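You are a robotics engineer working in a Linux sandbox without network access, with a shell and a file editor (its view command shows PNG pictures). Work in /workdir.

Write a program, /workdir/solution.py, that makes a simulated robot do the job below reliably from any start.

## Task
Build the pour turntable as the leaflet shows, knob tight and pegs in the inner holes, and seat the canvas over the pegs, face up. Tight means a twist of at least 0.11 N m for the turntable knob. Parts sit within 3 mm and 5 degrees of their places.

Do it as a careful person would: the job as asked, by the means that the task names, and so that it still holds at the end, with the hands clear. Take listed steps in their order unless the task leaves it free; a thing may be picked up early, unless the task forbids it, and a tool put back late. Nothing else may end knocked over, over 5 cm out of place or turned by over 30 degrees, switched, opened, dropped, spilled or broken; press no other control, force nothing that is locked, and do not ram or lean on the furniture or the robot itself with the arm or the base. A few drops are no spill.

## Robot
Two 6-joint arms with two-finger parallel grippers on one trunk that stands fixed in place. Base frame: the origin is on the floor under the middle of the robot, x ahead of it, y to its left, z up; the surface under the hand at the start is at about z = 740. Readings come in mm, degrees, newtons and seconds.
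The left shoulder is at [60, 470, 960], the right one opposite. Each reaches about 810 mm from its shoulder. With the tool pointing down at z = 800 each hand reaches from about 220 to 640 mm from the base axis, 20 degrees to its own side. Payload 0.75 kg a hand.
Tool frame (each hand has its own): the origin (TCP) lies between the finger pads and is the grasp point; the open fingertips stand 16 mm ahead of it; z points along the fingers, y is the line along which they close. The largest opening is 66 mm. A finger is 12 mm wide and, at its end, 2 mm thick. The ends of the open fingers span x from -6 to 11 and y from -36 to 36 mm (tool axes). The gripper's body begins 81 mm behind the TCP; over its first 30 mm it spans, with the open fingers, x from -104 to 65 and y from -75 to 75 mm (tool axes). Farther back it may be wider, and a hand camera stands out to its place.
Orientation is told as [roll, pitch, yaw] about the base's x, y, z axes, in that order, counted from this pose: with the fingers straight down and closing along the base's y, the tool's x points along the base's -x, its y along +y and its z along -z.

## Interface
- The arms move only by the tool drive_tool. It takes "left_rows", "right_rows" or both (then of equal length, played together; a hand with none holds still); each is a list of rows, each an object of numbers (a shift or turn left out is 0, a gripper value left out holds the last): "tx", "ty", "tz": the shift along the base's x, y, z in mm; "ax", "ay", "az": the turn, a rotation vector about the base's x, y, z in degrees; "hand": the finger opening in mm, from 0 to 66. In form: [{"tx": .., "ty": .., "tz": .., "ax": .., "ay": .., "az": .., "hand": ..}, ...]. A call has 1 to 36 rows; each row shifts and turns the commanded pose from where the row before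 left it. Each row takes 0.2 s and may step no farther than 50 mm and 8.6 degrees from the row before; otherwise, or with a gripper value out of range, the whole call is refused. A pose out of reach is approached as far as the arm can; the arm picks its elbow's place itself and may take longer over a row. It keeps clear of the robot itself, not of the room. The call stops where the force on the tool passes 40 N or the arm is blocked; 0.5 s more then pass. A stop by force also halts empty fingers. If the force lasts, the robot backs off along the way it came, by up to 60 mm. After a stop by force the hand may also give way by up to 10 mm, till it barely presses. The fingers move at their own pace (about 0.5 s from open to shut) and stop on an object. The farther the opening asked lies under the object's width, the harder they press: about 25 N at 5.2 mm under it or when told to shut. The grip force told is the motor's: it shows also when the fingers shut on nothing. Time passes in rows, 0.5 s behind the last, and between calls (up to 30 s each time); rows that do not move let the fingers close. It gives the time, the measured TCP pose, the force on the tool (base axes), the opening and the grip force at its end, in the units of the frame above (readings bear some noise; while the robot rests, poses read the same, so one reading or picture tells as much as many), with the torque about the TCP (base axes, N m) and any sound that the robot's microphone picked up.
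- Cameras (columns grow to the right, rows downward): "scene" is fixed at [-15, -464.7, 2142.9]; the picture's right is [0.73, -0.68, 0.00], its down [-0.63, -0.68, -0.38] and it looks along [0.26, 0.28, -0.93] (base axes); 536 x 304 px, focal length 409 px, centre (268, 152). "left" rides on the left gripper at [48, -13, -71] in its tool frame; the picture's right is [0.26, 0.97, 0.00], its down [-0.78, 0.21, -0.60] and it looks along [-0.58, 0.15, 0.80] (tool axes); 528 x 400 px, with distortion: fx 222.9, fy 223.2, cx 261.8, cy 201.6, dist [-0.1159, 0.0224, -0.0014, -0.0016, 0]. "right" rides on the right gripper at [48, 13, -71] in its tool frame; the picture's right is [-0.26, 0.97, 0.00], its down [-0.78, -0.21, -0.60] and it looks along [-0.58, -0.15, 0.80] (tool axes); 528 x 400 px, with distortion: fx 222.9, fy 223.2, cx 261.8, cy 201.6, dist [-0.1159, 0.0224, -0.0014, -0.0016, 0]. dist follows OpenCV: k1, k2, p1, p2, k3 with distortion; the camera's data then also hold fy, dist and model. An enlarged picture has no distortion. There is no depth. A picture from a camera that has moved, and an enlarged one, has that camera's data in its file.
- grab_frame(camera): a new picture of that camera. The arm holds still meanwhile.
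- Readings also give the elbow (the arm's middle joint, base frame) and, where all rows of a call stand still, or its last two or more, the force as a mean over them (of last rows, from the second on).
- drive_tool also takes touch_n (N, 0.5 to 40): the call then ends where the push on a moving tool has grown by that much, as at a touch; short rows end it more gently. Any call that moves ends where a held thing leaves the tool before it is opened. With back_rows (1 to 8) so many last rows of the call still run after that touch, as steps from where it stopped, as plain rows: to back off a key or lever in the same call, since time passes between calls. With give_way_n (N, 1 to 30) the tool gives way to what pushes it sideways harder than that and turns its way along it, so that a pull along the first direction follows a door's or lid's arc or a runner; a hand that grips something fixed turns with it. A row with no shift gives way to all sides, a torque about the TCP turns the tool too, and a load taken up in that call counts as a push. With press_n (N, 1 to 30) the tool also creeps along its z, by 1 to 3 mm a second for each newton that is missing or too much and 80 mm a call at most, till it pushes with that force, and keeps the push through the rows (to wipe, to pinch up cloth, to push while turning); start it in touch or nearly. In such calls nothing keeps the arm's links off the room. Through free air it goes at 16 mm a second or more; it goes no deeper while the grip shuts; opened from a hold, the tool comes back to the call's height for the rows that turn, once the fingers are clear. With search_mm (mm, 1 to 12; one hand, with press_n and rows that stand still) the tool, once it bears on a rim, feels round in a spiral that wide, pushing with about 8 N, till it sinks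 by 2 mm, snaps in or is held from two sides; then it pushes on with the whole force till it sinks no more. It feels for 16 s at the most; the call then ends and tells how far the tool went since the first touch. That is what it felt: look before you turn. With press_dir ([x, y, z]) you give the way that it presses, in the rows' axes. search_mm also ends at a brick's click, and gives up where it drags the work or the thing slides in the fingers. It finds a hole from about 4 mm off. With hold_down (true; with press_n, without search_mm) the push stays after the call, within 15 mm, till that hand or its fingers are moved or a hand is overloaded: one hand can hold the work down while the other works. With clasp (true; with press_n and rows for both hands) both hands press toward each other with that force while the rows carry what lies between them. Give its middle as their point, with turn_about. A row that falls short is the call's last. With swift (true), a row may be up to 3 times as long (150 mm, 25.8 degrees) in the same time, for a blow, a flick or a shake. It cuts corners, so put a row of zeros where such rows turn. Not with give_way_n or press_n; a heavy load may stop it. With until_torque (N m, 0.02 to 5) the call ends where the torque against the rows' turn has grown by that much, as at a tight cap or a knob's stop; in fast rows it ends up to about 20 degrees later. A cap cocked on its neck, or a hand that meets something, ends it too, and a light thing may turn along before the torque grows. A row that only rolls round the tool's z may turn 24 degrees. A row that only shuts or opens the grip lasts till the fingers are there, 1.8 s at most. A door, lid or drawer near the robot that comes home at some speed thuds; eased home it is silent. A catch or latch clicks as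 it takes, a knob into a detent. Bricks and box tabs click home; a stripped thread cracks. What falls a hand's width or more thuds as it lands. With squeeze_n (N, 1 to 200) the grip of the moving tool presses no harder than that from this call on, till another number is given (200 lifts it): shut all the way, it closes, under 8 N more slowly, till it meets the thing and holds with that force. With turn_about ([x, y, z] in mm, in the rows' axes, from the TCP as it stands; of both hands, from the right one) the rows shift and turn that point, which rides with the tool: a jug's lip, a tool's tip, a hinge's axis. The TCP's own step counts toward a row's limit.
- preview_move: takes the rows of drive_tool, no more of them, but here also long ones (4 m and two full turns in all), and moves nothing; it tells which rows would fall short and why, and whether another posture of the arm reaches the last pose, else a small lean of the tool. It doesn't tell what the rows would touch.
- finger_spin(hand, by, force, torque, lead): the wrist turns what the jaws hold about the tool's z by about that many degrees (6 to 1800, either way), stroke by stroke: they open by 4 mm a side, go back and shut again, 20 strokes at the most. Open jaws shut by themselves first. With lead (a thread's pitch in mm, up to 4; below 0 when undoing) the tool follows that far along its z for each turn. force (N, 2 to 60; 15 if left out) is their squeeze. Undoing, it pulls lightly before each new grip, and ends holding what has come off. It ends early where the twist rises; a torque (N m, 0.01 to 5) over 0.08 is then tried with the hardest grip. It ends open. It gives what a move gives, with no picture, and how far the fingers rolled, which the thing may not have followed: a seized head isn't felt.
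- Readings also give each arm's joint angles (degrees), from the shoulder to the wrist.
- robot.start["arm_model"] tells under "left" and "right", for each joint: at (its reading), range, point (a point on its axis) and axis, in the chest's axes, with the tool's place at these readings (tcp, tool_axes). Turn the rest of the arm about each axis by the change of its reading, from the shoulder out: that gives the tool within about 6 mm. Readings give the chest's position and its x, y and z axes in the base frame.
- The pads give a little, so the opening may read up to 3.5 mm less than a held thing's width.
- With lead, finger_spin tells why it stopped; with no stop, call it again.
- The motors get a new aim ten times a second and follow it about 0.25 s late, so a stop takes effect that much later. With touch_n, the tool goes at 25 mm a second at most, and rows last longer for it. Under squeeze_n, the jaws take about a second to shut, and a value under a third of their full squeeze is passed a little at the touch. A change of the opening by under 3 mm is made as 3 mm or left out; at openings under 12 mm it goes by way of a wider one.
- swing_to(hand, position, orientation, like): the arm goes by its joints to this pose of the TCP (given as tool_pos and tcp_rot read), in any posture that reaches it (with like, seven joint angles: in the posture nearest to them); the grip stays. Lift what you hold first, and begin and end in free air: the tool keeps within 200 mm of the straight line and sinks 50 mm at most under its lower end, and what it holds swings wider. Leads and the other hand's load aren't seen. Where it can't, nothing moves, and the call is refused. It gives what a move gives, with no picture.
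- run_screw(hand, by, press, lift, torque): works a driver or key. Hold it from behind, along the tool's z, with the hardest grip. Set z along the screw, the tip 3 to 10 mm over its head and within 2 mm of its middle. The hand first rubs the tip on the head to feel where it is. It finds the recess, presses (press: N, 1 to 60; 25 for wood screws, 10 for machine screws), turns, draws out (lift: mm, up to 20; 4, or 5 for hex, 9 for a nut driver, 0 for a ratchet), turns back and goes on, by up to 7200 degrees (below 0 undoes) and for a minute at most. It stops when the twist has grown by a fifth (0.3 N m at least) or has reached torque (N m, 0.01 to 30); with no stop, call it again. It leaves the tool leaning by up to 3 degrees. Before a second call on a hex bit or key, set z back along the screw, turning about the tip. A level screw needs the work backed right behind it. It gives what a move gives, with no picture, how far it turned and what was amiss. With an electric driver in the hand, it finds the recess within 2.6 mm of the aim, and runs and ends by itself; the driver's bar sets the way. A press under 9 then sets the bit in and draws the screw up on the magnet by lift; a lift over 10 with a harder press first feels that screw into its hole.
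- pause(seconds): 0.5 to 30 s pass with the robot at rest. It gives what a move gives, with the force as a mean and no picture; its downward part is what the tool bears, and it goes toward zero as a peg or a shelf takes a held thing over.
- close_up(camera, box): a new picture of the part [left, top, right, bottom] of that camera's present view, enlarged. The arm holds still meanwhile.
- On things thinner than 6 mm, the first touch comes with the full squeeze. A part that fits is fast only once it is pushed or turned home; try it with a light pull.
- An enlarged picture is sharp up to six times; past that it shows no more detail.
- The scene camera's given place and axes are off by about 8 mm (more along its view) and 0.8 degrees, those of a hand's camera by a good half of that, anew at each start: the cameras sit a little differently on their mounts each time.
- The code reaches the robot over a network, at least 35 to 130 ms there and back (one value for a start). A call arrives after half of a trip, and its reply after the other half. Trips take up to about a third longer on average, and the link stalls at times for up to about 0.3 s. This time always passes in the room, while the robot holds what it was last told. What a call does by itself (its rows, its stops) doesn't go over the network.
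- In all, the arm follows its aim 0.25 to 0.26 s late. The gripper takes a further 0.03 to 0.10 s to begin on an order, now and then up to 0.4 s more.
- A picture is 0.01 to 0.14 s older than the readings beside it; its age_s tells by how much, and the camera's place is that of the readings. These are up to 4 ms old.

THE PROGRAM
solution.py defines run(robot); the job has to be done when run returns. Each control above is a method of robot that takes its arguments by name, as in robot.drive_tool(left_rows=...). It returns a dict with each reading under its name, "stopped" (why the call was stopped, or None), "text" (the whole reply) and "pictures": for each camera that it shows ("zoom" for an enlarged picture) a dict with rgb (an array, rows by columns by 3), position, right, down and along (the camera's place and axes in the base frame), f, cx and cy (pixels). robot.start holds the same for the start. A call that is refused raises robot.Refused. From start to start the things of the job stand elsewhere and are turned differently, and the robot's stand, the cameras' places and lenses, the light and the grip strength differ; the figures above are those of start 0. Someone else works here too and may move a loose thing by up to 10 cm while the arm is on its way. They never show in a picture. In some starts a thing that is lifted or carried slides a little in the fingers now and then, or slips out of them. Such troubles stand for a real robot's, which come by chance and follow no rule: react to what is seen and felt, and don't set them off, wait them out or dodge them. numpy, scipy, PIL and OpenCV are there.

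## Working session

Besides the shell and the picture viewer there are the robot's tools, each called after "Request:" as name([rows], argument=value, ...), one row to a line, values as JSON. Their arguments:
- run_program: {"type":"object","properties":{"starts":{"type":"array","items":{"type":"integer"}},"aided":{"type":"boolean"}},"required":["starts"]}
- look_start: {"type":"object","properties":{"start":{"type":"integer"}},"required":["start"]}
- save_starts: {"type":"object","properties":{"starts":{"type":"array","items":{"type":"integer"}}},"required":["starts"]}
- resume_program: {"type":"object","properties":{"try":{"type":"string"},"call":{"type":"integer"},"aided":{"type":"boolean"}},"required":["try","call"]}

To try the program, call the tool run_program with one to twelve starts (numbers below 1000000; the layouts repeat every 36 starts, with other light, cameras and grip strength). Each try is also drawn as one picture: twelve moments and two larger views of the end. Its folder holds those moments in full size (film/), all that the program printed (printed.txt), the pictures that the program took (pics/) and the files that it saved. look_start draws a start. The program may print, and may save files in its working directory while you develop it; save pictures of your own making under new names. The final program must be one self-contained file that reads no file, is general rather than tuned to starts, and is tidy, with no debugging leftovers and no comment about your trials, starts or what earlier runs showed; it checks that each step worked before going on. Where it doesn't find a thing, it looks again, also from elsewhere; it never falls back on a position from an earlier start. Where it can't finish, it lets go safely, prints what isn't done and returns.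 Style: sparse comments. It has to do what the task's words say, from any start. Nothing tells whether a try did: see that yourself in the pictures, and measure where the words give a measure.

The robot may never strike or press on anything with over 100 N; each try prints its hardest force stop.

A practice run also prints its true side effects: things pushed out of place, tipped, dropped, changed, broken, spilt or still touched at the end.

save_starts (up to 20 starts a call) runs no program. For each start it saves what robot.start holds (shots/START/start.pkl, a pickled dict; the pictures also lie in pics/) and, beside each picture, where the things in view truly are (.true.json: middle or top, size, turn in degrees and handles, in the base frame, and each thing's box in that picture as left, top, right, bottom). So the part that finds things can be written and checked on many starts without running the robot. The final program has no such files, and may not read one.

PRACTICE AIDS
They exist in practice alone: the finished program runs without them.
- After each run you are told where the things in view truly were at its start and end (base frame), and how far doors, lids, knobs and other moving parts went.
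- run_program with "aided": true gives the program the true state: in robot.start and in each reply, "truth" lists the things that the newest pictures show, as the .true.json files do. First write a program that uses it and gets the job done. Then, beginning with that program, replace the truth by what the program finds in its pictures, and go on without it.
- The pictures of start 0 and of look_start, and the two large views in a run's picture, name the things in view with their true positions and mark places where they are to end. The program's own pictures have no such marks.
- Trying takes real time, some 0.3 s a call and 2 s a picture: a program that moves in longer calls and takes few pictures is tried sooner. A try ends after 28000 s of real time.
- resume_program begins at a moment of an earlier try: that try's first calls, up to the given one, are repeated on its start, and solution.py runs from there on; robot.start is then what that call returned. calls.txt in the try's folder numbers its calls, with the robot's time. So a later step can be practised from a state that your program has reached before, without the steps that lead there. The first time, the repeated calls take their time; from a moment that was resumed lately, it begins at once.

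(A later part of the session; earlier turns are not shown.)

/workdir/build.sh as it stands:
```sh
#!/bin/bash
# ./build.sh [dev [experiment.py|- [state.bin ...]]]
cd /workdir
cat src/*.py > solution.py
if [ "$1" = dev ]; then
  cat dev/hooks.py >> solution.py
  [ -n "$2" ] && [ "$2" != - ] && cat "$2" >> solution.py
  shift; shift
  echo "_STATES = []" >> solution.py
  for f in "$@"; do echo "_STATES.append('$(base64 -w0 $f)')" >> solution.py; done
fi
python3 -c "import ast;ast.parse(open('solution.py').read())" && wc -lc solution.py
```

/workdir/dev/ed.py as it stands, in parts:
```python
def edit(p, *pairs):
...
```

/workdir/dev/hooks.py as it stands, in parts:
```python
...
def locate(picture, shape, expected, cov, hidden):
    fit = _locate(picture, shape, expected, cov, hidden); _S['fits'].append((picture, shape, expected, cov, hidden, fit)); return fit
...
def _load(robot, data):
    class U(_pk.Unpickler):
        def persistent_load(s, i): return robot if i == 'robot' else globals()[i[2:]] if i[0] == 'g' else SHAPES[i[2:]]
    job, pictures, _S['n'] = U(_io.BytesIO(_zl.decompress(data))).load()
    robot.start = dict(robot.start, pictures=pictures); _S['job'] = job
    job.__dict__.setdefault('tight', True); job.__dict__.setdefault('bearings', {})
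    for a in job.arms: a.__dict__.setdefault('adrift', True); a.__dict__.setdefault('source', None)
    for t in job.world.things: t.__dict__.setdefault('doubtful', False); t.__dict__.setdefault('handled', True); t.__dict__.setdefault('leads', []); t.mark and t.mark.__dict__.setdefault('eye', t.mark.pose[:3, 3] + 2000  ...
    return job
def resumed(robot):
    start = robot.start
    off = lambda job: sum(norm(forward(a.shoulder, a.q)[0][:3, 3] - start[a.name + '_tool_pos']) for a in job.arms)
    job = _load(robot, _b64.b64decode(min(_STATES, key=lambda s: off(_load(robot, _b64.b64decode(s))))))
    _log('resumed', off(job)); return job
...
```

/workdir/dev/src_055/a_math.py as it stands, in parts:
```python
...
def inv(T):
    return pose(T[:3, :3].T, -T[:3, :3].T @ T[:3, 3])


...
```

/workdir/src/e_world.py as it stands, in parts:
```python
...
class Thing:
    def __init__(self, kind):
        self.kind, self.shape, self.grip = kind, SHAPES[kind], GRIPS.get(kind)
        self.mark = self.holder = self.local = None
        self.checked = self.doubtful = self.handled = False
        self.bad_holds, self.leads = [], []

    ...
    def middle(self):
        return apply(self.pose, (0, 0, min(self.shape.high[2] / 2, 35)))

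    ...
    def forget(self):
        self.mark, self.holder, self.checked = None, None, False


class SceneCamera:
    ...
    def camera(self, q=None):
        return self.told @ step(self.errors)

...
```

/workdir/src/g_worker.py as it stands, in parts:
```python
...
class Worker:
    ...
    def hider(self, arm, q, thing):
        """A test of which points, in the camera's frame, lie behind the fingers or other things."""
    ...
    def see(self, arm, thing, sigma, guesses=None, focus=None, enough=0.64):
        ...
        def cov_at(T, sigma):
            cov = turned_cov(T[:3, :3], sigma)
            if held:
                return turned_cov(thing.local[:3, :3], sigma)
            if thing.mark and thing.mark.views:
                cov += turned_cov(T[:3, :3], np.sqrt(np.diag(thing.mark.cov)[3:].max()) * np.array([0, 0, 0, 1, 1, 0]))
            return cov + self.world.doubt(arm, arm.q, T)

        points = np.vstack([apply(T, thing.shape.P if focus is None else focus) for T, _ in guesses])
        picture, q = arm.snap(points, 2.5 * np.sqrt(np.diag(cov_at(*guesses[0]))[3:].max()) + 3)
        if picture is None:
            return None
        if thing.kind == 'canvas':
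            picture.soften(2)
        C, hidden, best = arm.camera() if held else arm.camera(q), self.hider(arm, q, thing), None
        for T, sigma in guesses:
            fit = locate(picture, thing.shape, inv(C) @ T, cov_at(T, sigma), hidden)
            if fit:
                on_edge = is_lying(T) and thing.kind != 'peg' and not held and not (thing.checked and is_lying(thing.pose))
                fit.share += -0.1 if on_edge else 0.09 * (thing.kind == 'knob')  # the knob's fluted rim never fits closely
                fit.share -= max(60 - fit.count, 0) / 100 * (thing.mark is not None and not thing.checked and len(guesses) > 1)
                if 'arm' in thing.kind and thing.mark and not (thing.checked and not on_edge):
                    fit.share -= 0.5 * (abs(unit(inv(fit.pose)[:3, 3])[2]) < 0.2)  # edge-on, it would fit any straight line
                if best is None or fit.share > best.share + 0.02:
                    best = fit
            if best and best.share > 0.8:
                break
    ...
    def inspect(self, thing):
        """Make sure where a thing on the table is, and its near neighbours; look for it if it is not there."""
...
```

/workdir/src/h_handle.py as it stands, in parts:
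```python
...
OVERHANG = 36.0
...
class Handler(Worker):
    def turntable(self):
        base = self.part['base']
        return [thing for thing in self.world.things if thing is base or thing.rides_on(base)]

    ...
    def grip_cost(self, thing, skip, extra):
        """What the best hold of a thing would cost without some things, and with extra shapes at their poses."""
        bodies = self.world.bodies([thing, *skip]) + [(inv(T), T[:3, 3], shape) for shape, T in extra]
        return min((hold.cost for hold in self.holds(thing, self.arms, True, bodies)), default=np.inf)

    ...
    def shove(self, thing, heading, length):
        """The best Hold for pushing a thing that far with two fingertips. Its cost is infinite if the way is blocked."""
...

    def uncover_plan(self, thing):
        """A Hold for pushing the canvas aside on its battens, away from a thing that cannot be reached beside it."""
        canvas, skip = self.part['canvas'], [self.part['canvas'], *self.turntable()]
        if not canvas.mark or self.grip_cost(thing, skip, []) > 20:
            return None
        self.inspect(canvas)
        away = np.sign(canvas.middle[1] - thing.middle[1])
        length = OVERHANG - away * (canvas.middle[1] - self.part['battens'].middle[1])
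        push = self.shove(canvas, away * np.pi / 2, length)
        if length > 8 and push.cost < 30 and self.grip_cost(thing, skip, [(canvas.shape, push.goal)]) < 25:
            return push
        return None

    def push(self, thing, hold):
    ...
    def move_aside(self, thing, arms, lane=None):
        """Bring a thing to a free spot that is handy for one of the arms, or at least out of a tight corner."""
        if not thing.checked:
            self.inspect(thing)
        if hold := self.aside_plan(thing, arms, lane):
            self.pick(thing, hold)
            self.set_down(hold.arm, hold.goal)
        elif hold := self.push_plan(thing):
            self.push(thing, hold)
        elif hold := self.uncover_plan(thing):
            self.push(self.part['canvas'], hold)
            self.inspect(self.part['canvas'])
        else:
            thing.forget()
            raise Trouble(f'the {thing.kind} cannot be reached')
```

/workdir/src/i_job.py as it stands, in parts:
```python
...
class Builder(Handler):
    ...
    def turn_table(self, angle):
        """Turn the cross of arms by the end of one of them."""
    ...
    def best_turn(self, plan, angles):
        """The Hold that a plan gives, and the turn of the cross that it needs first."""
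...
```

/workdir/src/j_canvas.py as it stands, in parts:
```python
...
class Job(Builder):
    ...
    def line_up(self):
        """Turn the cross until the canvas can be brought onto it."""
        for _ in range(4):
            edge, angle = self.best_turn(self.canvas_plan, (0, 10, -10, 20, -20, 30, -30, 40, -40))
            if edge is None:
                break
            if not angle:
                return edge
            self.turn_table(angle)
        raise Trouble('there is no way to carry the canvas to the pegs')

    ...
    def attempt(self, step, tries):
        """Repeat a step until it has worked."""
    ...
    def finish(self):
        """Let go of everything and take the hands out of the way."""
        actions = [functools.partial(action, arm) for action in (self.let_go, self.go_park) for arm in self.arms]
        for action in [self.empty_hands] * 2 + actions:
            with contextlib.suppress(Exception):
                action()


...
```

```bash
cd /workdir && awk '$1>=608 && $1<=770' runs/059_start60/log.txt | grep -v -E "creep|learn" | cut -c1-210 | head -70
```

```text
 610   see l peg share 0.94 n 107 d 152 off 1.6 err [-3.5  1.1  1.4] tilt 2.6/3
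 611   see l silver arm share 0.83 n 63 d 204 off 0.9 err [-4.   0.5 -0. ] yaw -0.8 tilt 1.4/0
 611  set_peg 
 611   inspect peg
 614    see l peg share 0.91 n 119 d 168 off 0.7 err [-2.6 -0.6  1.4] tilt 90.1/90
 615    see l peg share 0.94 n 117 d 169 off 0.2 err [-2.5  0.7  1.2] tilt 90.0/90
 615   plan peg none
 615   plan peg none
 615   plan peg none
 615   plan peg none
 615   plan peg none
 615   plan peg none
 615   plan peg none
 615   plan peg none
 615   plan peg none
 615   plan peg none
 615   plan peg none
 615   plan peg none
 615   plan peg none
 615   plan peg none
 615   make_room peg
 615   make_room -> False
 615   move_aside peg
 615    plan peg none
 615    uncover_plan peg
 615     inspect canvas
 617      see l canvas share 0.91 n 173 d 262 off 0.4 err [-0.8 -1.2  0.2] yaw -0.6 tilt 0.1/0
 617    uncover_plan -> left cost 1.3 lean 8 at [564.3 387.7 804.9] q [ -4.   41.   77.1 -14.2  61.4 -89.4] goal [564.2 222.7 785. ]
 617    push canvas 1.3 [564.2 222.7 785. ]
 619     see l canvas share 0.91 n 73 d 171 off 2.3 err [-1.6 -3.1 -0.5] yaw -0.6 tilt 0.2/0
 643    inspect canvas
 646     see l canvas share 0.98 n 152 d 267 off 6.4 err [-1.8 -1.3  0.5] yaw -0.7 tilt 0.1/0
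 646   plan peg none
 646   plan peg none
 646   plan peg none
 646   plan peg none
 646   plan peg none
 646   plan peg none
 646   plan peg none
 646   plan peg none
 646   plan peg none
 646   plan peg none
 646   plan peg none
 646   plan peg none
 646   plan peg none
 646   plan peg none
 646   make_room peg
 646   make_room -> False
 646   move_aside peg
 646    plan peg none
 646    uncover_plan peg
 646    uncover_plan -> none
 646    TROUBLE the peg cannot be reached
 646  set_peg 
 646   plan peg none
 646   plan peg none
 646   plan peg none
 646   plan peg none
 646   plan peg none
 646   plan peg none
 646   plan peg none
 646   plan peg none
 646   plan peg none
 646   plan peg none
 646   plan peg left cost 4.0 lean 18 open 41 q [-33.  29. 115.  21.  24. -57.] -> [461. 461. 752.] q [  7.  29. 114. -36.  33.  92.]
 646   move_aside peg
 646    plan peg left cost 4.0 lean 18 open 41 q [-33.  29. 115.  21.  24. -57.] -> [461. 461. 752.] q [  7.  29. 114. -36.  33.  92.]
 648    swing left
 649    see l peg share 0.92 n 109 d 131 off 0.5 err [-2.3  0.4  0.5] tilt 90.1/90
 661    take width 21.5
```

```bash
cd /workdir && cat > /tmp/e1.py <<'EOF'
exec(open('/workdir/dev/ed.py').read())
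edit('src/g_worker.py',
"""        C, hidden, best = arm.camera() if held else arm.camera(q), self.hider(arm, q, thing), None
        for T, sigma in guesses:
            fit = locate(picture, thing.shape, inv(C) @ T, cov_at(T, sigma), hidden)
            if fit:
""",
"""        C, hidden, best, usual = arm.camera() if held else arm.camera(q), self.hider(arm, q, thing), None, None
        for T, sigma in guesses:
            fit = locate(picture, thing.shape, inv(C) @ T, cov_at(T, sigma), hidden)
            if fit:
                usual = usual or fit.count
                fit.share -= held * max(0.7 - fit.count / usual, 0)  # a small part of it would also fit the fingers' edges
""")
edit('src/e_world.py', "self.checked = self.doubtful = self.handled = False", "self.checked = self.doubtful = self.handled = self.cornered = False")
edit('src/h_handle.py',
"""    def uncover_plan(self, thing):
        \"\"\"A Hold for pushing the canvas aside on its battens, away from a thing that cannot be reached beside it.\"\"\"
        canvas, skip = self.part['canvas'], [self.part['canvas'], *self.turntable()]
        if not canvas.mark or self.grip_cost(thing, skip, []) > 20:
            return None
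        self.inspect(canvas)
        away = np.sign(canvas.middle[1] - thing.middle[1])
        length = OVERHANG - away * (canvas.middle[1] - self.part['battens'].middle[1])
        push = self.shove(canvas, away * np.pi / 2, length)
        if length > 8 and push.cost < 30 and self.grip_cost(thing, skip, [(canvas.shape, push.goal)]) < 25:
            return push
        return None
""",
"""    def canvas_push(self, overhang):
        \"\"\"A Hold for pushing the canvas across its battens until it lies so far to the left of their middle.\"\"\"
        way = self.part['battens'].middle[1] + overhang - self.part['canvas'].middle[1]
        push = self.shove(self.part['canvas'], np.sign(way) * np.pi / 2, abs(way))
        return push if abs(way) > 8 and push.cost < 30 else None

    def uncover_plan(self, thing):
        \"\"\"A Hold for pushing the canvas away from a thing that cannot be reached beside it.\"\"\"
        canvas, skip = self.part['canvas'], [self.part['canvas'], *self.turntable()]
        if not canvas.mark or self.grip_cost(thing, skip, []) > 20:
            return None
        self.inspect(canvas)
        push = self.canvas_push(OVERHANG * np.sign(canvas.middle[1] - thing.middle[1]))
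        return push if push and self.grip_cost(thing, skip, [(canvas.shape, push.goal)]) < 25 else None
""",
"""        elif hold := self.uncover_plan(thing):
            self.push(self.part['canvas'], hold)
            self.inspect(self.part['canvas'])
        else:
            thing.forget()
""",
"""        elif thing.cornered and (hold := self.uncover_plan(thing)):
            self.push(self.part['canvas'], hold)
            self.inspect(self.part['canvas'])
        else:
            thing.cornered = True  # what else can be done comes first, and may free it
            thing.forget()
""")
edit('src/j_canvas.py',
"""        \"\"\"Turn the cross until the canvas can be brought onto it.\"\"\"
        for _ in range(4):
            edge, angle = self.best_turn(self.canvas_plan, (0, 10, -10, 20, -20, 30, -30, 40, -40))
            if edge is None:
                break
            if not angle:
                return edge
            self.turn_table(angle)
""",
"""        \"\"\"Turn the cross, and centre the canvas on its battens, until the one can be brought onto the other.\"\"\"
        canvas = self.part['canvas']
        for _ in range(5):
            edge, angle = self.best_turn(self.canvas_plan, (0, 10, -10, 20, -20, 30, -30, 40, -40))
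            if angle:
                self.turn_table(angle)
            elif edge:
                return edge
            elif push := self.canvas_push(0):
                self.push(canvas, push)
                self.inspect(canvas)
            else:
                break
""")
edit('dev/hooks.py', "t.__dict__.setdefault('doubtful', False);", "t.__dict__.setdefault('doubtful', False); t.__dict__.setdefault('cornered', False);")
EOF
python3 /tmp/e1.py && cat > dev/x15.py <<'EOF'
def experiment(robot):
    job = resumed(robot)
    job.attempt(job.set_pegs, 12)
    job.attempt(job.seat_canvas, 6)
    job.finish()
EOF
grep -n "attempt" runs/059_start60/log.txt | tail -12; ./build.sh dev dev/x15.py runs/059_start60/state_0936.bin; awk 'length>130' src/*.py | head
```

```text
1:   0 attempt prepare t=0 real=0
35:  42 attempt place_base t=80 real=113
60:  98 attempt lay_ready t=170 real=178
74: 131 attempt ('bearing',) t=206 real=208
90: 204 attempt ('hub',) t=281 real=271
110: 275 attempt ('blue arm',) t=355 real=336
125: 329 attempt ('silver arm',) t=414 real=384
142: 387 attempt ('collar',) t=472 real=454
158: 437 attempt tighten t=527 real=514
189: 550 attempt set_pegs t=752 real=838
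378: 936 attempt seat_canvas t=1325 real=1516
  2657 230617 solution.py
```

Request:
resume_program(try="runs/059_start60", call=936, aided=true)

```text
start 60: the program ran to its end; ended at 1451 s after 90 calls; force stops 0; side effects: none; picture: runs/060_start60/film.png
truly, at the start (base frame, mm): turntable base middle [516.0, 42.0, 790.0], turned 176.0 degrees; thrust bearing middle [594.0, -480.0, 746.0], turned 127.0 degrees; turntable hub middle [637.0, -180.0, 756.0], turned -7.0 degrees; blue turntable arm middle [390.0, -427.0, 746.0], turned 102.0 degrees; silver turntable arm middle [485.0, -263.0, 746.0], turned -96.0 degrees; brass collar middle [617.0, -290.0, 746.0], turned -43.0 degrees; canvas peg middle [434.0, 437.0, 762.0], turned -113.0 degrees; canvas peg middle [443.0, 301.0, 751.0], turned -168.0 degrees; canvas peg middle [437.0, 256.0, 751.0], turned 91.0 degrees; canvas peg middle [398.0, -42.0, 762.0], turned 80.0 degrees; class canvas middle [565.0, 260.0, 793.0], turned -90.0 degrees; turntable knob middle [713.0, -313.0, 747.0], turned 127.0 degrees
truly, at the end (base frame, mm): turntable base middle [416.0, -55.0, 790.0], turned 151.0 degrees; turntable hub middle [416.0, -55.0, 797.0], turned -35.0 degrees; blue turntable arm middle [416.0, -55.0, 813.0], turned 144.0 degrees; silver turntable arm middle [416.0, -55.0, 813.0], turned -126.0 degrees; canvas peg middle [470.0, 19.0, 831.0], turned 121.0 degrees; canvas peg middle [491.0, -110.0, 830.0], turned -90.0 degrees; canvas peg middle [342.0, 0.0, 830.0], turned 41.0 degrees; canvas peg middle [362.0, -130.0, 830.0], turned 50.0 degrees; class canvas middle [417.0, -55.0, 852.0], turned -81.0 degrees
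```

```bash
cd /workdir && grep -v -E "creep|learn" runs/060_start60/log.txt | cut -c1-170 | head -24; ./build.sh dev -
```

```text
 936 resumed 3.435908137987147
 936 attempt set_pegs t=0 real=0
 936 attempt seat_canvas t=0 real=0
 936  inspect canvas
 939   see l canvas share 0.92 n 180 d 263 off 0.5 err [-1.3 -1.5  0.1] yaw -0.7 tilt 0.3/0
 939  push canvas 3.7 [566.7 258.7 784.9]
 941   see l canvas share 1.00 n 68 d 110 off 0.9 err [-1.8 -0.6  0.1] yaw -0.7 tilt 0.1/0
 963  inspect canvas
 966   see l canvas share 0.92 n 178 d 269 off 9.5 err [-0.2 -1.7 -0.2] yaw -0.8 tilt 0.3/0
 971  see l canvas share 0.95 n 179 d 264 off 1.9 err [-1.  -2.5  1.6] yaw -0.5 tilt 0.6/0
 973  see l canvas share 0.97 n 164 d 219 off 1.5 err [-0.2 -2.8 -0.2] yaw -0.5 tilt 0.4/0
 993  see r blue arm share 0.94 n 166 d 286 off 1.5 err [-1.1 -2.7 -0. ] yaw -0.2 tilt 0.3/0
 994  see r silver arm share 0.89 n 138 d 286 off 1.2 err [-1.5 -2.6 -0.1] yaw -0.3 tilt 0.7/0
 994  measure_seat [414.9 -57.8 842.9] 9.2 [([416.0, -55.0, 813.0], 144.0, 0), ([469.0, 20.0, 831.0], 122.0, 3), ([491.0, -110.0, 830.0], -90.0, 1), ([342.0, 0.0, 830.0],
 997  see r canvas share 0.82 n 164 d 228 off 0.7 err [-1.8 -2.5 -1.3] yaw -0.2 tilt 0.7/1
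1005  see r canvas share 0.82 n 167 d 238 off 0.3 err [-2.1 -3.1 -1.7] yaw 0.3 tilt 0.2/0
1010  see r canvas share 0.78 n 168 d 243 off 0.3 err [-1.1 -3.2 -2. ] yaw 0.2 tilt 0.3/0
1020  see r canvas share 0.82 n 173 d 255 off 0.4 err [-1.5 -2.6 -1.8] yaw 0.3 tilt 0.3/0
1020  seated [2.8 0.7] [ 0.3  0.2  0.   0.7  0.2 -2.2] [([417.0, -55.0, 851.0], -81.0, 0), ([416.0, -55.0, 790.0], 151.0, 0)]
1020  seated [2.8 0.7] [ 0.3  0.2  0.   0.7  0.2 -2.2] [([417.0, -55.0, 851.0], -81.0, 0), ([416.0, -55.0, 790.0], 151.0, 0)]
1020  seated [2.8 0.7] [ 0.3  0.2  0.   0.7  0.2 -2.2] [([417.0, -55.0, 851.0], -81.0, 0), ([416.0, -55.0, 790.0], 151.0, 0)]
1020  seated [2.8 0.7] [ 0.3  0.2  0.   0.7  0.2 -2.2] [([417.0, -55.0, 851.0], -81.0, 0), ([416.0, -55.0, 790.0], 151.0, 0)]
1024  see r canvas share 0.88 n 172 d 253 off 3.2 err [-1.4 -2.7  0.3] yaw 0.3 tilt 0.6/0
1024  seated [1.9 0.7] [0.6 0.2 0.  0.7 0.2 0.9] [([417.0, -55.0, 852.0], -81.0, 0), ([416.0, -55.0, 790.0], 151.0, 0)]
  2651 137427 solution.py
```

Request:
run_program(starts=[60,61,28,168,169,170,171,172,173,174,175,176], aided=true)

```text
start 60: the program ran to its end; ended at 1352 s after 968 calls; force stops 0; side effects: none; picture: runs/061_start60/film.png
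truly, at the start (base frame, mm): turntable base middle [516.0, 42.0, 790.0], turned 176.0 degrees; thrust bearing middle [594.0, -480.0, 746.0], turned 127.0 degrees; turntable hub middle [637.0, -180.0, 756.0], turned -7.0 degrees; blue turntable arm middle [390.0, -427.0, 746.0], turned 102.0 degrees; silver turntable arm middle [485.0, -263.0, 746.0], turned -96.0 degrees; brass collar middle [617.0, -290.0, 746.0], turned -43.0 degrees; canvas peg middle [434.0, 437.0, 762.0], turned -113.0 degrees; canvas peg middle [443.0, 301.0, 751.0], turned -168.0 degrees; canvas peg middle [437.0, 256.0, 751.0], turned 91.0 degrees; canvas peg middle [398.0, -42.0, 762.0], turned 80.0 degrees; class canvas middle [565.0, 260.0, 793.0], turned -90.0 degrees; turntable knob middle [713.0, -313.0, 747.0], turned 127.0 degrees
truly, at the end (base frame, mm): turntable base middle [419.0, -70.0, 790.0], turned 167.0 degrees; turntable hub middle [419.0, -70.0, 797.0], turned 24.0 degrees; blue turntable arm middle [419.0, -70.0, 813.0], turned -66.0 degrees; silver turntable arm middle [419.0, -70.0, 813.0], turned -154.0 degrees; canvas peg middle [336.0, -110.0, 830.0], turned -90.0 degrees; canvas peg middle [455.0, -154.0, 831.0], turned -47.0 degrees; canvas peg middle [382.0, 15.0, 830.0], turned 163.0 degrees; canvas peg middle [502.0, -29.0, 830.0], turned 13.0 degrees; class canvas middle [419.0, -70.0, 852.0], turned -110.0 degrees
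The turntable is built and the canvas is seated.

start 61: the program ran to its end; ended at 1284 s after 956 calls; force stops 0; side effects: none; picture: runs/061_start61/film.png
truly, at the start (base frame, mm): turntable base middle [491.0, -18.0, 790.0], turned 178.0 degrees; thrust bearing middle [511.0, -434.0, 746.0], turned -120.0 degrees; turntable hub middle [671.0, -123.0, 756.0], turned -5.0 degrees; blue turntable arm middle [377.0, -372.0, 746.0], turned -99.0 degrees; silver turntable arm middle [438.0, -487.0, 746.0], turned 88.0 degrees; brass collar middle [555.0, -294.0, 746.0], turned -31.0 degrees; canvas peg middle [490.0, 349.0, 762.0], turned 119.0 degrees; canvas peg middle [429.0, 281.0, 751.0], turned -96.0 degrees; canvas peg middle [385.0, 185.0, 767.0], turned -90.0 degrees; canvas peg middle [627.0, 77.0, 762.0], turned -171.0 degrees; class canvas middle [565.0, 210.0, 793.0], turned -90.0 degrees; turntable knob middle [580.0, -573.0, 747.0], turned 128.0 degrees
truly, at the end (base frame, mm): turntable base middle [422.0, -67.0, 790.0], turned -173.0 degrees; turntable hub middle [422.0, -67.0, 797.0], turned -124.0 degrees; blue turntable arm middle [422.0, -67.0, 813.0], turned 146.0 degrees; silver turntable arm middle [422.0, -67.0, 813.0], turned -126.0 degrees; brass collar middle [422.0, -67.0, 825.0], turned -90.0 degrees; canvas peg middle [347.0, -14.0, 830.0], turned -179.0 degrees; canvas peg middle [498.0, -119.0, 831.0], turned 141.0 degrees; canvas peg middle [368.0, -141.0, 830.0], turned 138.0 degrees; class canvas middle [422.0, -67.0, 852.0], turned -81.0 degrees
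Trying again: the peg cannot be reached.
The turntable is built and the canvas is seated.

start 28: the program ran to its end; ended at 1407 s after 1072 calls; force stops 0; side effects: none; picture: runs/061_start28/film.png
truly, at the start (base frame, mm): turntable base middle [473.0, 10.0, 790.0], turned -90.0 degrees; thrust bearing middle [530.0, -199.0, 746.0], turned 143.0 degrees; turntable hub middle [639.0, -126.0, 756.0], turned -177.0 degrees; blue turntable arm middle [446.0, -359.0, 746.0], turned 51.0 degrees; silver turntable arm middle [697.0, -516.0, 746.0], turned -28.0 degrees; brass collar middle [521.0, -111.0, 746.0], turned 113.0 degrees; canvas peg middle [404.0, 387.0, 762.0], turned 100.0 degrees; canvas peg middle [385.0, 235.0, 767.0], turned -90.0 degrees; canvas peg middle [431.0, 212.0, 762.0], turned -85.0 degrees; canvas peg middle [352.0, -70.0, 762.0], turned -36.0 degrees; class canvas middle [565.0, 210.0, 793.0], turned -90.0 degrees; turntable knob middle [684.0, -322.0, 747.0], turned -95.0 degrees
truly, at the end (base frame, mm): turntable base middle [426.0, -75.0, 790.0], turned -108.0 degrees; thrust bearing middle [425.0, -75.0, 775.0], turned 178.0 degrees; turntable hub middle [425.0, -74.0, 797.0], turned -129.0 degrees; blue turntable arm middle [425.0, -74.0, 813.0], turned 51.0 degrees; silver turntable arm middle [426.0, -74.0, 813.0], turned -39.0 degrees; brass collar middle [426.0, -74.0, 825.0], turned 67.0 degrees; canvas peg middle [353.0, -17.0, 830.0], turned 123.0 degrees; canvas peg middle [484.0, -2.0, 830.0], turned -154.0 degrees; canvas peg middle [367.0, -146.0, 830.0], turned -158.0 degrees; canvas peg middle [498.0, -132.0, 830.0], turned -167.0 degrees; class canvas middle [426.0, -74.0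, 852.0], turned -84.0 degrees
The turntable is built and the canvas is seated.

start 168: the program ran to its end; ended at 1404 s after 1024 calls; force stops 0; side effects: none; picture: runs/061_start168/film.png
truly, at the start (base frame, mm): turntable base middle [516.0, 42.0, 790.0], turned 176.0 degrees; thrust bearing middle [594.0, -480.0, 746.0], turned 127.0 degrees; turntable hub middle [637.0, -180.0, 756.0], turned -7.0 degrees; blue turntable arm middle [390.0, -427.0, 746.0], turned 102.0 degrees; silver turntable arm middle [485.0, -263.0, 746.0], turned -96.0 degrees; brass collar middle [617.0, -290.0, 746.0], turned -43.0 degrees; canvas peg middle [434.0, 437.0, 762.0], turned -113.0 degrees; canvas peg middle [443.0, 301.0, 751.0], turned -168.0 degrees; canvas peg middle [437.0, 256.0, 751.0], turned 91.0 degrees; canvas peg middle [398.0, -42.0, 762.0], turned 80.0 degrees; class canvas middle [565.0, 260.0, 793.0], turned -90.0 degrees; turntable knob middle [713.0, -313.0, 747.0], turned 127.0 degrees
truly, at the end (base frame, mm): turntable base middle [412.0, -53.0, 790.0], turned 179.0 degrees; turntable hub middle [411.0, -54.0, 797.0], turned 21.0 degrees; blue turntable arm middle [412.0, -54.0, 813.0], turned -157.0 degrees; silver turntable arm middle [411.0, -54.0, 813.0], turned -69.0 degrees; canvas peg middle [378.0, 32.0, 830.0], turned -172.0 degrees; canvas peg middle [496.0, -18.0, 831.0], turned -126.0 degrees; canvas peg middle [326.0, -89.0, 830.0], turned 159.0 degrees; canvas peg middle [445.0, -139.0, 830.0], turned 102.0 degrees; class canvas middle [411.0, -55.0, 852.0], turned -113.0 degrees; turntable knob middle [412.0, -53.0, 839.0], turned -37.0 degrees
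Trying again: the peg cannot be reached.
The turntable is built and the canvas is seated.

start 169: the program ran to its end; ended at 1313 s after 943 calls; force stops 0; side effects: none; picture: runs/061_start169/film.png
truly, at the start (base frame, mm): turntable base middle [491.0, -18.0, 790.0], turned 178.0 degrees; thrust bearing middle [511.0, -434.0, 746.0], turned -120.0 degrees; turntable hub middle [671.0, -123.0, 756.0], turned -4.0 degrees; blue turntable arm middle [377.0, -372.0, 746.0], turned -99.0 degrees; silver turntable arm middle [438.0, -487.0, 746.0], turned 88.0 degrees; brass collar middle [555.0, -294.0, 746.0], turned -31.0 degrees; canvas peg middle [490.0, 349.0, 762.0], turned 119.0 degrees; canvas peg middle [429.0, 282.0, 751.0], turned -96.0 degrees; canvas peg middle [385.0, 185.0, 767.0], turned -90.0 degrees; canvas peg middle [627.0, 78.0, 762.0], turned -171.0 degrees; class canvas middle [565.0, 210.0, 793.0], turned -90.0 degrees; turntable knob middle [580.0, -573.0, 747.0], turned 128.0 degrees
truly, at the end (base frame, mm): turntable base middle [428.0, -77.0, 790.0], turned -163.0 degrees; turntable hub middle [428.0, -78.0, 797.0], turned 26.0 degrees; blue turntable arm middle [428.0, -78.0, 813.0], turned -64.0 degrees; silver turntable arm middle [428.0, -78.0, 813.0], turned 27.0 degrees; brass collar middle [428.0, -78.0, 825.0], turned 59.0 degrees; canvas peg middle [469.0, -161.0, 831.0], turned -22.0 degrees; canvas peg middle [387.0, 5.0, 830.0], turned -68.0 degrees; canvas peg middle [510.0, -36.0, 830.0], turned 163.0 degrees; class canvas middle [428.0, -78.0, 852.0], turned -108.0 degrees
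Trying again: the blue arm is no longer where it was.
Trying again: the peg cannot be reached.
The turntable is built and the canvas is seated.

start 170: the program ran to its end; ended at 1373 s after 920 calls; force stops 0; side effects: none; picture: runs/061_start170/film.png
truly, at the start (base frame, mm): turntable base middle [552.0, 43.0, 790.0], turned -27.0 degrees; thrust bearing middle [557.0, -152.0, 746.0], turned 112.0 degrees; turntable hub middle [687.0, -204.0, 756.0], turned 13.0 degrees; blue turntable arm middle [319.0, -242.0, 746.0], turned -98.0 degrees; silver turntable arm middle [419.0, -354.0, 746.0], turned 94.0 degrees; brass collar middle [355.0, -54.0, 746.0], turned 53.0 degrees; canvas peg middle [368.0, 507.0, 762.0], turned -117.0 degrees; canvas peg middle [343.0, 447.0, 762.0], turned -145.0 degrees; canvas peg middle [399.0, 289.0, 751.0], turned -87.0 degrees; canvas peg middle [337.0, 89.0, 762.0], turned -165.0 degrees; class canvas middle [515.0, 310.0, 793.0], turned -90.0 degrees; turntable knob middle [630.0, -460.0, 747.0], turned 35.0 degrees
truly, at the end (base frame, mm): turntable base middle [448.0, -90.0, 790.0], turned -27.0 degrees; thrust bearing middle [448.0, -90.0, 775.0], turned 126.0 degrees; turntable hub middle [447.0, -89.0, 797.0], turned 36.0 degrees; blue turntable arm middle [447.0, -89.0, 813.0], turned -142.0 degrees; silver turntable arm middle [447.0, -89.0, 813.0], turned -54.0 degrees; brass collar middle [447.0, -90.0, 825.0], turned 102.0 degrees; canvas peg middle [394.0, -14.0, 831.0], turned -111.0 degrees; canvas peg middle [375.0, -146.0, 831.0], turned 60.0 degrees; canvas peg middle [520.0, -33.0, 831.0], turned 133.0 degrees; canvas peg middle [501.0, -164.0, 830.0], turned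 -141.0 degrees; class canvas middle [448.0, -90.0, 852.0], turned -98.0 degrees
Trying again: the hand did not get down to the peg.
The turntable is built and the canvas is seated.

start 171: the program ran to its end; ended at 1023 s after 777 calls; force stops 0; side effects: none; picture: runs/061_start171/film.png
truly, at the start (base frame, mm): turntable base middle [445.0, 5.0, 790.0], turned 42.0 degrees; thrust bearing middle [501.0, -395.0, 746.0], turned 31.0 degrees; turntable hub middle [548.0, -204.0, 756.0], turned 26.0 degrees; blue turntable arm middle [298.0, -439.0, 746.0], turned -83.0 degrees; silver turntable arm middle [390.0, -365.0, 746.0], turned -85.0 degrees; brass collar middle [541.0, -319.0, 746.0], turned -12.0 degrees; canvas peg middle [386.0, 449.0, 762.0], turned -13.0 degrees; canvas peg middle [316.0, 268.0, 762.0], turned -2.0 degrees; canvas peg middle [260.0, 103.0, 762.0], turned 154.0 degrees; canvas peg middle [257.0, -37.0, 762.0], turned 67.0 degrees; class canvas middle [465.0, 260.0, 793.0], turned -90.0 degrees; turntable knob middle [550.0, -476.0, 747.0], turned 168.0 degrees
truly, at the end (base frame, mm): turntable base middle [396.0, -58.0, 790.0], turned 48.0 degrees; turntable hub middle [396.0, -58.0, 797.0], turned 40.0 degrees; blue turntable arm middle [396.0, -58.0, 813.0], turned -139.0 degrees; silver turntable arm middle [396.0, -58.0, 813.0], turned -50.0 degrees; brass collar middle [396.0, -58.0, 825.0], turned 20.0 degrees; canvas peg middle [337.0, 13.0, 830.0], turned -62.0 degrees; canvas peg middle [466.0, 2.0, 830.0], turned -58.0 degrees; canvas peg middle [326.0, -118.0, 830.0], turned 95.0 degrees; canvas peg middle [456.0, -128.0, 830.0], turned -165.0 degrees; class canvas middle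 [397.0, -58.0, 852.0], turned -95.0 degrees
The turntable is built and the canvas is seated.

start 172: the program ran to its end; ended at 1208 s after 928 calls; force stops 0; side effects: none; picture: runs/061_start172/film.png
truly, at the start (base frame, mm): turntable base middle [473.0, 9.0, 790.0], turned -90.0 degrees; thrust bearing middle [530.0, -199.0, 746.0], turned 143.0 degrees; turntable hub middle [639.0, -126.0, 756.0], turned -177.0 degrees; blue turntable arm middle [446.0, -359.0, 746.0], turned 51.0 degrees; silver turntable arm middle [697.0, -517.0, 746.0], turned -28.0 degrees; brass collar middle [521.0, -111.0, 746.0], turned 113.0 degrees; canvas peg middle [404.0, 387.0, 762.0], turned 100.0 degrees; canvas peg middle [385.0, 235.0, 767.0], turned -90.0 degrees; canvas peg middle [431.0, 212.0, 762.0], turned -85.0 degrees; canvas peg middle [352.0, -70.0, 762.0], turned -36.0 degrees; class canvas middle [565.0, 210.0, 793.0], turned -90.0 degrees; turntable knob middle [684.0, -322.0, 747.0], turned -95.0 degrees
truly, at the end (base frame, mm): turntable base middle [412.0, -74.0, 790.0], turned -103.0 degrees; turntable hub middle [412.0, -74.0, 797.0], turned -62.0 degrees; blue turntable arm middle [411.0, -74.0, 813.0], turned 118.0 degrees; silver turntable arm middle [411.0, -74.0, 813.0], turned 28.0 degrees; canvas peg middle [367.0, 7.0, 830.0], turned 40.0 degrees; canvas peg middle [330.0, -118.0, 831.0], turned 175.0 degrees; canvas peg middle [492.0, -30.0, 830.0], turned -150.0 degrees; canvas peg middle [455.0, -155.0, 830.0], turned -10.0 degrees; class canvas middle [412.0, -74.0, 852.0], turned -106.0 degrees
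The turntable is built and the canvas is seated.

start 173: the program ran to its end; ended at 1320 s after 953 calls; force stops 0; side effects: none; picture: runs/061_start173/film.png
truly, at the start (base frame, mm): turntable base middle [430.0, 16.0, 790.0], turned 21.0 degrees; thrust bearing middle [490.0, -144.0, 746.0], turned 36.0 degrees; turntable hub middle [483.0, -250.0, 756.0], turned -7.0 degrees; blue turntable arm middle [282.0, -378.0, 746.0], turned -113.0 degrees; silver turntable arm middle [405.0, -487.0, 746.0], turned -76.0 degrees; brass collar middle [579.0, -151.0, 746.0], turned 22.0 degrees; canvas peg middle [234.0, 390.0, 762.0], turned -16.0 degrees; canvas peg middle [235.0, 285.0, 767.0], turned -90.0 degrees; canvas peg middle [251.0, 20.0, 762.0], turned 0.0 degrees; canvas peg middle [256.0, -70.0, 762.0], turned -166.0 degrees; class canvas middle [415.0, 260.0, 793.0], turned -90.0 degrees; turntable knob middle [569.0, -374.0, 747.0], turned 156.0 degrees; turntable leaflet middle [732.0, -3.0, 873.0], turned -97.0 degrees
truly, at the end (base frame, mm): turntable base middle [402.0, -61.0, 790.0], turned -15.0 degrees; turntable hub middle [402.0, -61.0, 797.0], turned -44.0 degrees; blue turntable arm middle [403.0, -61.0, 813.0], turned 137.0 degrees; silver turntable arm middle [403.0, -61.0, 813.0], turned 45.0 degrees; canvas peg middle [468.0, 5.0, 830.0], turned -24.0 degrees; canvas peg middle [336.0, 3.0, 830.0], turned 25.0 degrees; canvas peg middle [337.0, -126.0, 830.0], turned -117.0 degrees; canvas peg middle [470.0, -125.0, 830.0], turned 48.0 degrees; class canvas middle [404.0, -61.0, 852.0], turned -89.0 degrees
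The turntable is built and the canvas is seated.

start 174: the program ran to its end; ended at 2130 s after 1863 calls; force stops 0; side effects: none; picture: runs/061_start174/film.png
truly, at the start (base frame, mm): turntable base middle [426.0, 141.0, 790.0], turned 94.0 degrees; thrust bearing middle [523.0, -308.0, 746.0], turned 177.0 degrees; turntable hub middle [558.0, -176.0, 756.0], turned 62.0 degrees; blue turntable arm middle [262.0, -258.0, 746.0], turned -90.0 degrees; silver turntable arm middle [361.0, -314.0, 746.0], turned 85.0 degrees; brass collar middle [494.0, -72.0, 746.0], turned 100.0 degrees; canvas peg middle [298.0, 474.0, 762.0], turned 152.0 degrees; canvas peg middle [320.0, 391.0, 762.0], turned 65.0 degrees; canvas peg middle [285.0, 335.0, 767.0], turned -90.0 degrees; canvas peg middle [272.0, 145.0, 762.0], turned 4.0 degrees; class canvas middle [465.0, 360.0, 793.0], turned -90.0 degrees; turntable knob middle [396.0, -37.0, 747.0], turned 43.0 degrees
truly, at the end (base frame, mm): turntable base middle [426.0, 141.0, 790.0], turned 94.0 degrees; turntable hub middle [426.0, 141.0, 797.0], turned -14.0 degrees; blue turntable arm middle [426.0, 141.0, 813.0], turned -15.0 degrees; silver turntable arm middle [426.0, 141.0, 813.0], turned -105.0 degrees; brass collar middle [426.0, 141.0, 825.0], turned 55.0 degrees; canvas peg middle [298.0, 474.0, 762.0], turned 152.0 degrees; canvas peg middle [320.0, 391.0, 762.0], turned 65.0 degrees; canvas peg middle [285.0, 335.0, 767.0], turned -90.0 degrees; canvas peg middle [272.0, 145.0, 762.0], turned 4.0 degrees; class canvas middle [465.0, 360.0, 793.0], turned -90.0 degrees; turntable knob middle [300.0, -239.0, 747.0], turned 110.0 degrees
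Trying again: the hub slipped out of the fingers.
Trying again: the knob cannot be reached.
Trying again: there is no way to bring the knob to its place.
Trying again: there is no way to bring the knob to its place.
Trying again: there is no way to bring the knob to its place.
Trying again: there is no way to bring the knob to its place.
Stopped: there is no way to bring the knob to its place. Not done: tightening the knob, setting the pegs, seating the canvas.

start 175: the program ran to its end; ended at 1198 s after 874 calls; force stops 0; side effects: none; picture: runs/061_start175/film.png
truly, at the start (base frame, mm): turntable base middle [514.0, -213.0, 790.0], turned -2.0 degrees; thrust bearing middle [599.0, -417.0, 746.0], turned 109.0 degrees; turntable hub middle [349.0, -80.0, 756.0], turned 167.0 degrees; blue turntable arm middle [620.0, -580.0, 746.0], turned 160.0 degrees; silver turntable arm middle [384.0, -401.0, 746.0], turned -91.0 degrees; brass collar middle [651.0, -152.0, 746.0], turned -88.0 degrees; canvas peg middle [501.0, 373.0, 762.0], turned 130.0 degrees; canvas peg middle [335.0, 235.0, 767.0], turned -90.0 degrees; canvas peg middle [376.0, 188.0, 762.0], turned 112.0 degrees; canvas peg middle [433.0, 53.0, 762.0], turned 91.0 degrees; class canvas middle [515.0, 210.0, 793.0], turned -90.0 degrees; turntable knob middle [331.0, -353.0, 747.0], turned -153.0 degrees
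truly, at the end (base frame, mm): turntable base middle [436.0, -97.0, 790.0], turned 8.0 degrees; turntable hub middle [436.0, -98.0, 797.0], turned -141.0 degrees; blue turntable arm middle [436.0, -98.0, 813.0], turned -51.0 degrees; silver turntable arm middle [436.0, -98.0, 813.0], turned -143.0 degrees; canvas peg middle [362.0, -154.0, 830.0], turned -96.0 degrees; canvas peg middle [509.0, -42.0, 830.0], turned -8.0 degrees; canvas peg middle [495.0, -170.0, 830.0], turned -1.0 degrees; class canvas middle [436.0, -98.0, 852.0], turned -97.0 degrees
The turntable is built and the canvas is seated.

start 176: the program ran to its end; ended at 1264 s after 939 calls; force stops 0; side effects: none; picture: runs/061_start176/film.png
truly, at the start (base frame, mm): turntable base middle [507.0, -12.0, 790.0], turned 162.0 degrees; thrust bearing middle [415.0, -278.0, 746.0], turned 118.0 degrees; turntable hub middle [530.0, -243.0, 756.0], turned 5.0 degrees; blue turntable arm middle [296.0, -170.0, 746.0], turned -71.0 degrees; silver turntable arm middle [459.0, -539.0, 746.0], turned -140.0 degrees; brass collar middle [502.0, -385.0, 746.0], turned 32.0 degrees; canvas peg middle [334.0, 410.0, 762.0], turned 172.0 degrees; canvas peg middle [249.0, 345.0, 762.0], turned -145.0 degrees; canvas peg middle [231.0, 164.0, 751.0], turned -90.0 degrees; canvas peg middle [347.0, 56.0, 762.0], turned -14.0 degrees; class canvas middle [465.0, 210.0, 793.0], turned -90.0 degrees; turntable knob middle [392.0, -199.0, 747.0], turned -71.0 degrees
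truly, at the end (base frame, mm): turntable base middle [431.0, -72.0, 790.0], turned 169.0 degrees; turntable hub middle [431.0, -72.0, 797.0], turned 122.0 degrees; blue turntable arm middle [431.0, -72.0, 813.0], turned -57.0 degrees; silver turntable arm middle [431.0, -72.0, 813.0], turned 34.0 degrees; canvas peg middle [354.0, -124.0, 830.0], turned 147.0 degrees; canvas peg middle [481.0, -149.0, 830.0], turned 134.0 degrees; canvas peg middle [507.0, -19.0, 830.0], turned 20.0 degrees; class canvas middle [430.0, -73.0, 852.0], turned -101.0 degrees
Trying again: the fingers did not get hold of the silver arm.
The turntable is built and the canvas is seated.
```

```bash
cd /workdir && grep -v -E "creep|learn" runs/061_start174/log.txt | cut -c1-200 | awk '$1>=36 && $1<=200' | uniq | head -60
```

```text
  36   see l canvas share 0.96 n 178 d 276 off 1.3 err [ 0.6 -1.2  1.4] yaw -0.6 tilt 0.4/0
  38   see l base share 0.96 n 205 d 262 off 1.8 err [-2.6 -2.   1. ] tilt 0.6/0
  38  calibrate left dq [-2.4  0.4 -0.   5.4 -0.3  1.7] sag [0.0, 0.04, -0.11, -0.52, -0.4, -0.0]
  43  read_map base[423, 139] bear? hub[550, -182] blue[250, -263] silv[351, -319] coll? knob[364, 377] canv[466, 359] rack[280, 348] leaf[695, 26] peg[306, 484] peg[326, 399] peg[294, 348] peg?
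  45  read_map base[423, 139] bear[519, -312] hub[550, -182] blue[250, -263] silv[351, -319] coll? knob[364, 377] canv[466, 359] rack[280, 348] leaf[695, 26] peg[306, 484] peg[326, 399] peg[294, 348] 
  48  read_map base[423, 139] bear[519, -312] hub[550, -182] blue[250, -263] silv[351, -319] coll[494, -78] knob[364, 377] canv[466, 359] rack[280, 348] leaf[695, 26] peg[306, 484] peg[326, 399] peg[2
  48  look_over True [0.07, 0.06]
  48 attempt place_base t=109 real=186
  48  base_spot [423.2 139.5] -> [423.2 139.5] []
  48 attempt lay_ready t=109 real=187
  48  plan knob none
  48  move_aside knob
  48   inspect knob
  50    see l knob share 0.51 n 67 d 190 off 20.2 FAILED
  52    see l knob share 0.69 n 56 d 192 off 36.0 err [-59.7 436.6  -1.8] tilt 0.3/0
  53    see l peg share 0.91 n 107 d 179 off 11.0 err [-0.1 -0.9  2.1] tilt 0.1/0
  54    see l peg share 0.87 n 109 d 158 off 17.2 err [-1.9  0.2  1.3] tilt 0.3/0
  54   plan knob none
  54   TROUBLE the knob cannot be reached
  54 attempt ('bearing',) t=129 real=247
  54  inspect bearing
  57   see r bearing share 0.84 n 132 d 180 off 3.7 err [-4.8 -1.2  2. ] tilt 0.3/0
  57  plan bearing right cost 4.1 lean 42 open 52 q [   4.   50.   81.   43.   66. -126.] -> [424. 140. 769.] q [ 57.  63.  49.  18.  28. -29.]
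  59  see r bearing share 0.92 n 133 d 149 off 1.4 err [-3.2 -2.1  0.8] tilt 0.3/0
  72  take width 30.8
  75  see r bearing share 0.97 n 96 d 111 off 0.5 err [-1.7 -1.9  0.9] tilt 0.4/0 moved [ 0.1  0.2 -0.1 -0.3  0.1  0.5]
  77  see r base share 0.96 n 152 d 197 off 0.6 err [-2.2 -0.8  0.3] tilt 0.1/0
  79  see r bearing share 0.95 n 96 d 111 off 0.1 err [-2.3 -1.4  0.9] tilt 0.5/0 moved [-0.   0.1 -0.  -0.   0.  -0. ]
 126  see r bearing share 0.96 n 97 d 198 off 0.4 err [-2.  -0.6  0.2] tilt 0.1/0
 126 attempt ('hub',) t=228 real=330
 126  inspect hub
 129   see r hub share 0.87 n 236 d 220 off 6.5 err [-2.8 -1.   1.7] yaw 0.1 tilt 0.3/0
 129  plan hub right cost 2.5 lean 42 open 66 q [  18.   60.   58.   44.   67. -108.] -> [424. 140. 781.] q [60. 60. 50. -4. 27.  3.]
 131  see r hub share 0.86 n 213 d 163 off 1.5 err [-1.9 -1.8  0.1] yaw -0.0 tilt 0.1/0
 144  take width 51.7
 147  see r hub share 0.83 n 164 d 113 off 1.0 err [-0.5 -1.6  0.1] yaw -0.1 tilt 0.1/0 moved [ 0.   0.1 -0.1 -0.7  0.6 -0.4]
 148  STOPPED stopped in row 8 (right hand): the held thing left the tool; the commanded pose is now the measured one
 148  TEXT ['heard: thud', 'stopped in row 8 (right hand): the held thing left the tool; the commanded pose is now the measured one']
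 148  inspect hub
 151   swing right
 152   see r hub share 0.86 n 233 d 210 off 18.5 err [-1.7 -1.   1.3] yaw -0.5 tilt 0.2/0
 152  plan hub right cost 2.5 lean 42 open 66 q [  17.   59.   59.   44.   67. -108.] -> [424. 140. 781.] q [60. 60. 50.  1. 27. -3.]
 154  see r hub share 0.86 n 213 d 163 off 0.9 err [-1.5 -1.4  0.2] yaw 0.6 tilt 0.1/0
 166  take width 51.7
 169  see r hub share 0.85 n 161 d 114 off 0.6 err [-1.1 -1.4  0. ] yaw 0.5 tilt 0.6/1 moved [ 0.   0.1 -0.1 -0.4  0.3 -0.2]
 171  see r base share 0.92 n 90 d 228 off 0.8 err [-3.  -1.2 -0.1] tilt 0.1/0
 173  see r hub share 0.78 n 166 d 117 off 3.0 FAILED
 174  see r hub share 0.80 n 166 d 117 off 3.0 err [-2.3  0.3 -0.2] yaw -0.7 tilt 0.5/0 moved [ 1.1  0.7  0.1 -1.8  1.9 -1.6]
```

View /workdir/runs/061_start174/film.png

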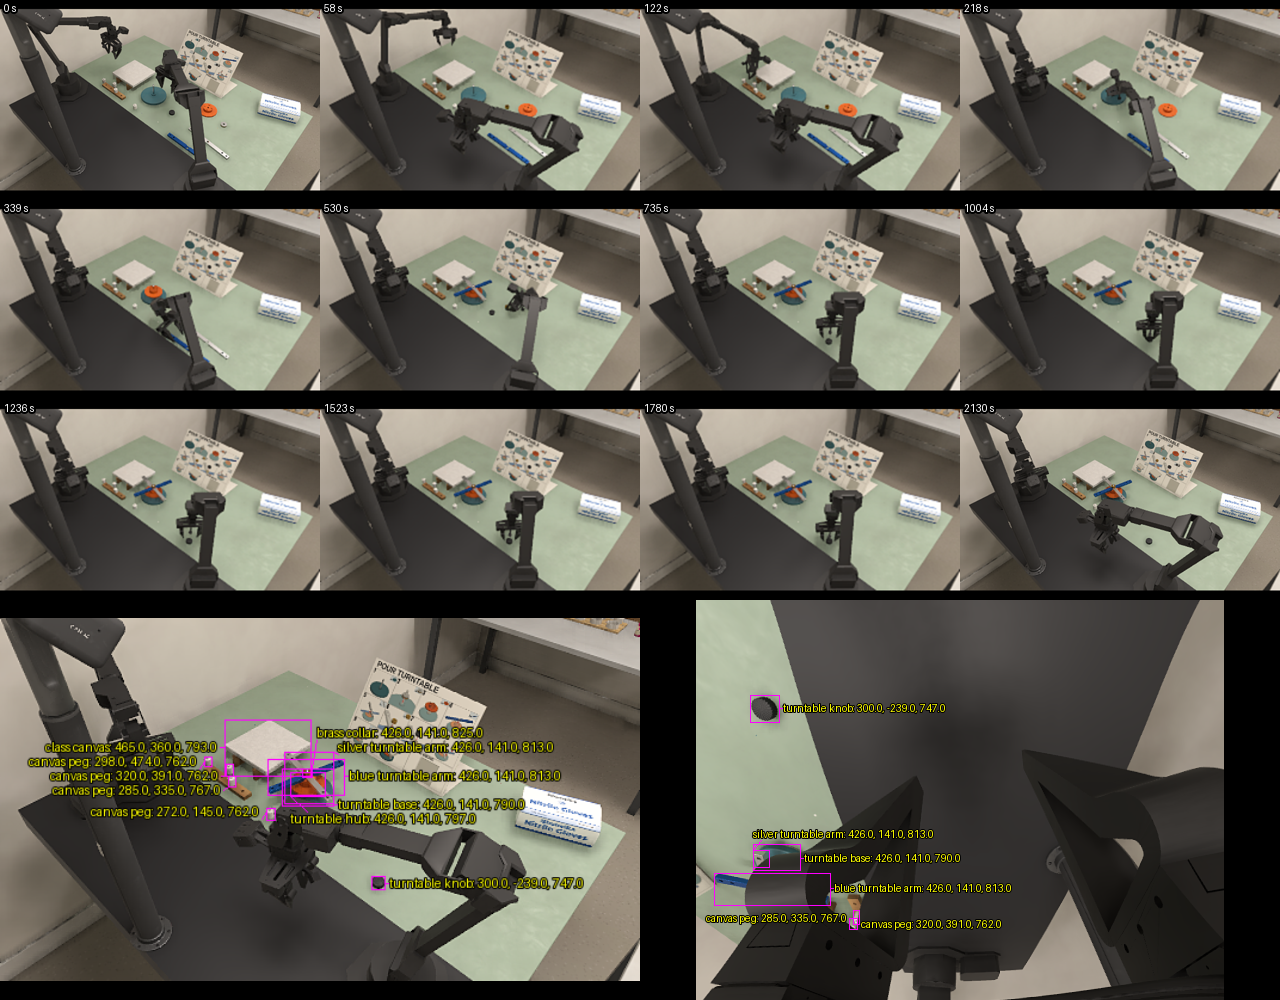

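```bash
cd /workdir && grep -v -E "creep|learn" runs/061_start174/log.txt | cut -c1-260 | awk '$1<=8' | uniq | head; ls runs/061_start174/pics | head -30;  grep -E "attempt|base_spot|TROUBLE|slide_base|move_aside|read_map" runs/061_start174/log.txt | awk '$1>=200' | cut -c1-150 | uniq | head -40
```

```text
   0 attempt prepare t=0 real=0
   3  swing left
   4  swing right
   8  read_map base[452, 150] bear? hub[578, -176] blue[272, -259] silv[375, -309] coll? knob[394, 389] canv[491, 366] rack[304, 358] leaf[728, 34] peg[331, 498] peg[351, 411] peg[320, 360] peg?
   8  calibrate right
000_left.json
000_left.png
000_right.json
000_right.png
000_scene.json
000_scene.png
007_zoom.json
007_zoom.png
008_zoom.json
008_zoom.png
009_zoom.json
009_zoom.png
010_zoom.json
010_zoom.png
013_zoom.json
013_zoom.png
015_zoom.json
015_zoom.png
017_zoom.json
017_zoom.png
019_zoom.json
019_zoom.png
022_zoom.json
022_zoom.png
024_zoom.json
024_zoom.png
027_zoom.json
027_zoom.png
031_zoom.json
031_zoom.png
 216 attempt ('blue arm',) t=326 real=424
 275 attempt ('silver arm',) t=392 real=498
 357 attempt ('collar',) t=505 real=613
 411 attempt tighten t=568 real=693
 416   read_map base[424, 140] knob[364, 375] canv[466, 360] rack[278, 348] leaf[697, 32] peg[302, 478] peg[320, 391] peg[292, 346] peg[271, 155]
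 420  move_aside knob
 422   TROUBLE the knob cannot be reached
 428   read_map base[424, 140] knob[364, 375] canv[465, 360] rack[278, 346] leaf[697, 32] peg[302, 480] peg[319, 391] peg[292, 346] peg[271, 155]
 437   read_map base[424, 140] knob[454, 267] canv[465, 360] rack[278, 348] leaf[697, 32] peg[302, 480] peg[319, 391] peg[292, 346] peg[271, 155]
 447   read_map base[424, 140] knob[389, -37] canv[465, 360] rack[278, 348] leaf[697, 32] peg[302, 480] peg[319, 391] peg[292, 346] peg[271, 155]
 449  move_aside knob
 484  move_aside knob
 518  move_aside knob
 552  move_aside knob
 586  move_aside knob
 622  move_aside knob
 657  move_aside knob
 691  move_aside knob
 727  move_aside knob
 763  move_aside knob
 798  move_aside knob
 833  move_aside knob
 868  move_aside knob
 904  move_aside knob
 940  move_aside knob
 975  move_aside knob
1012  move_aside knob
1048  move_aside knob
1083  move_aside knob
1118  move_aside knob
1153  move_aside knob
1188  move_aside knob
1223  move_aside knob
1258  move_aside knob
1294  move_aside knob
1331  move_aside knob
1365  move_aside knob
1401  move_aside knob
1437  move_aside knob
1473  move_aside knob
```

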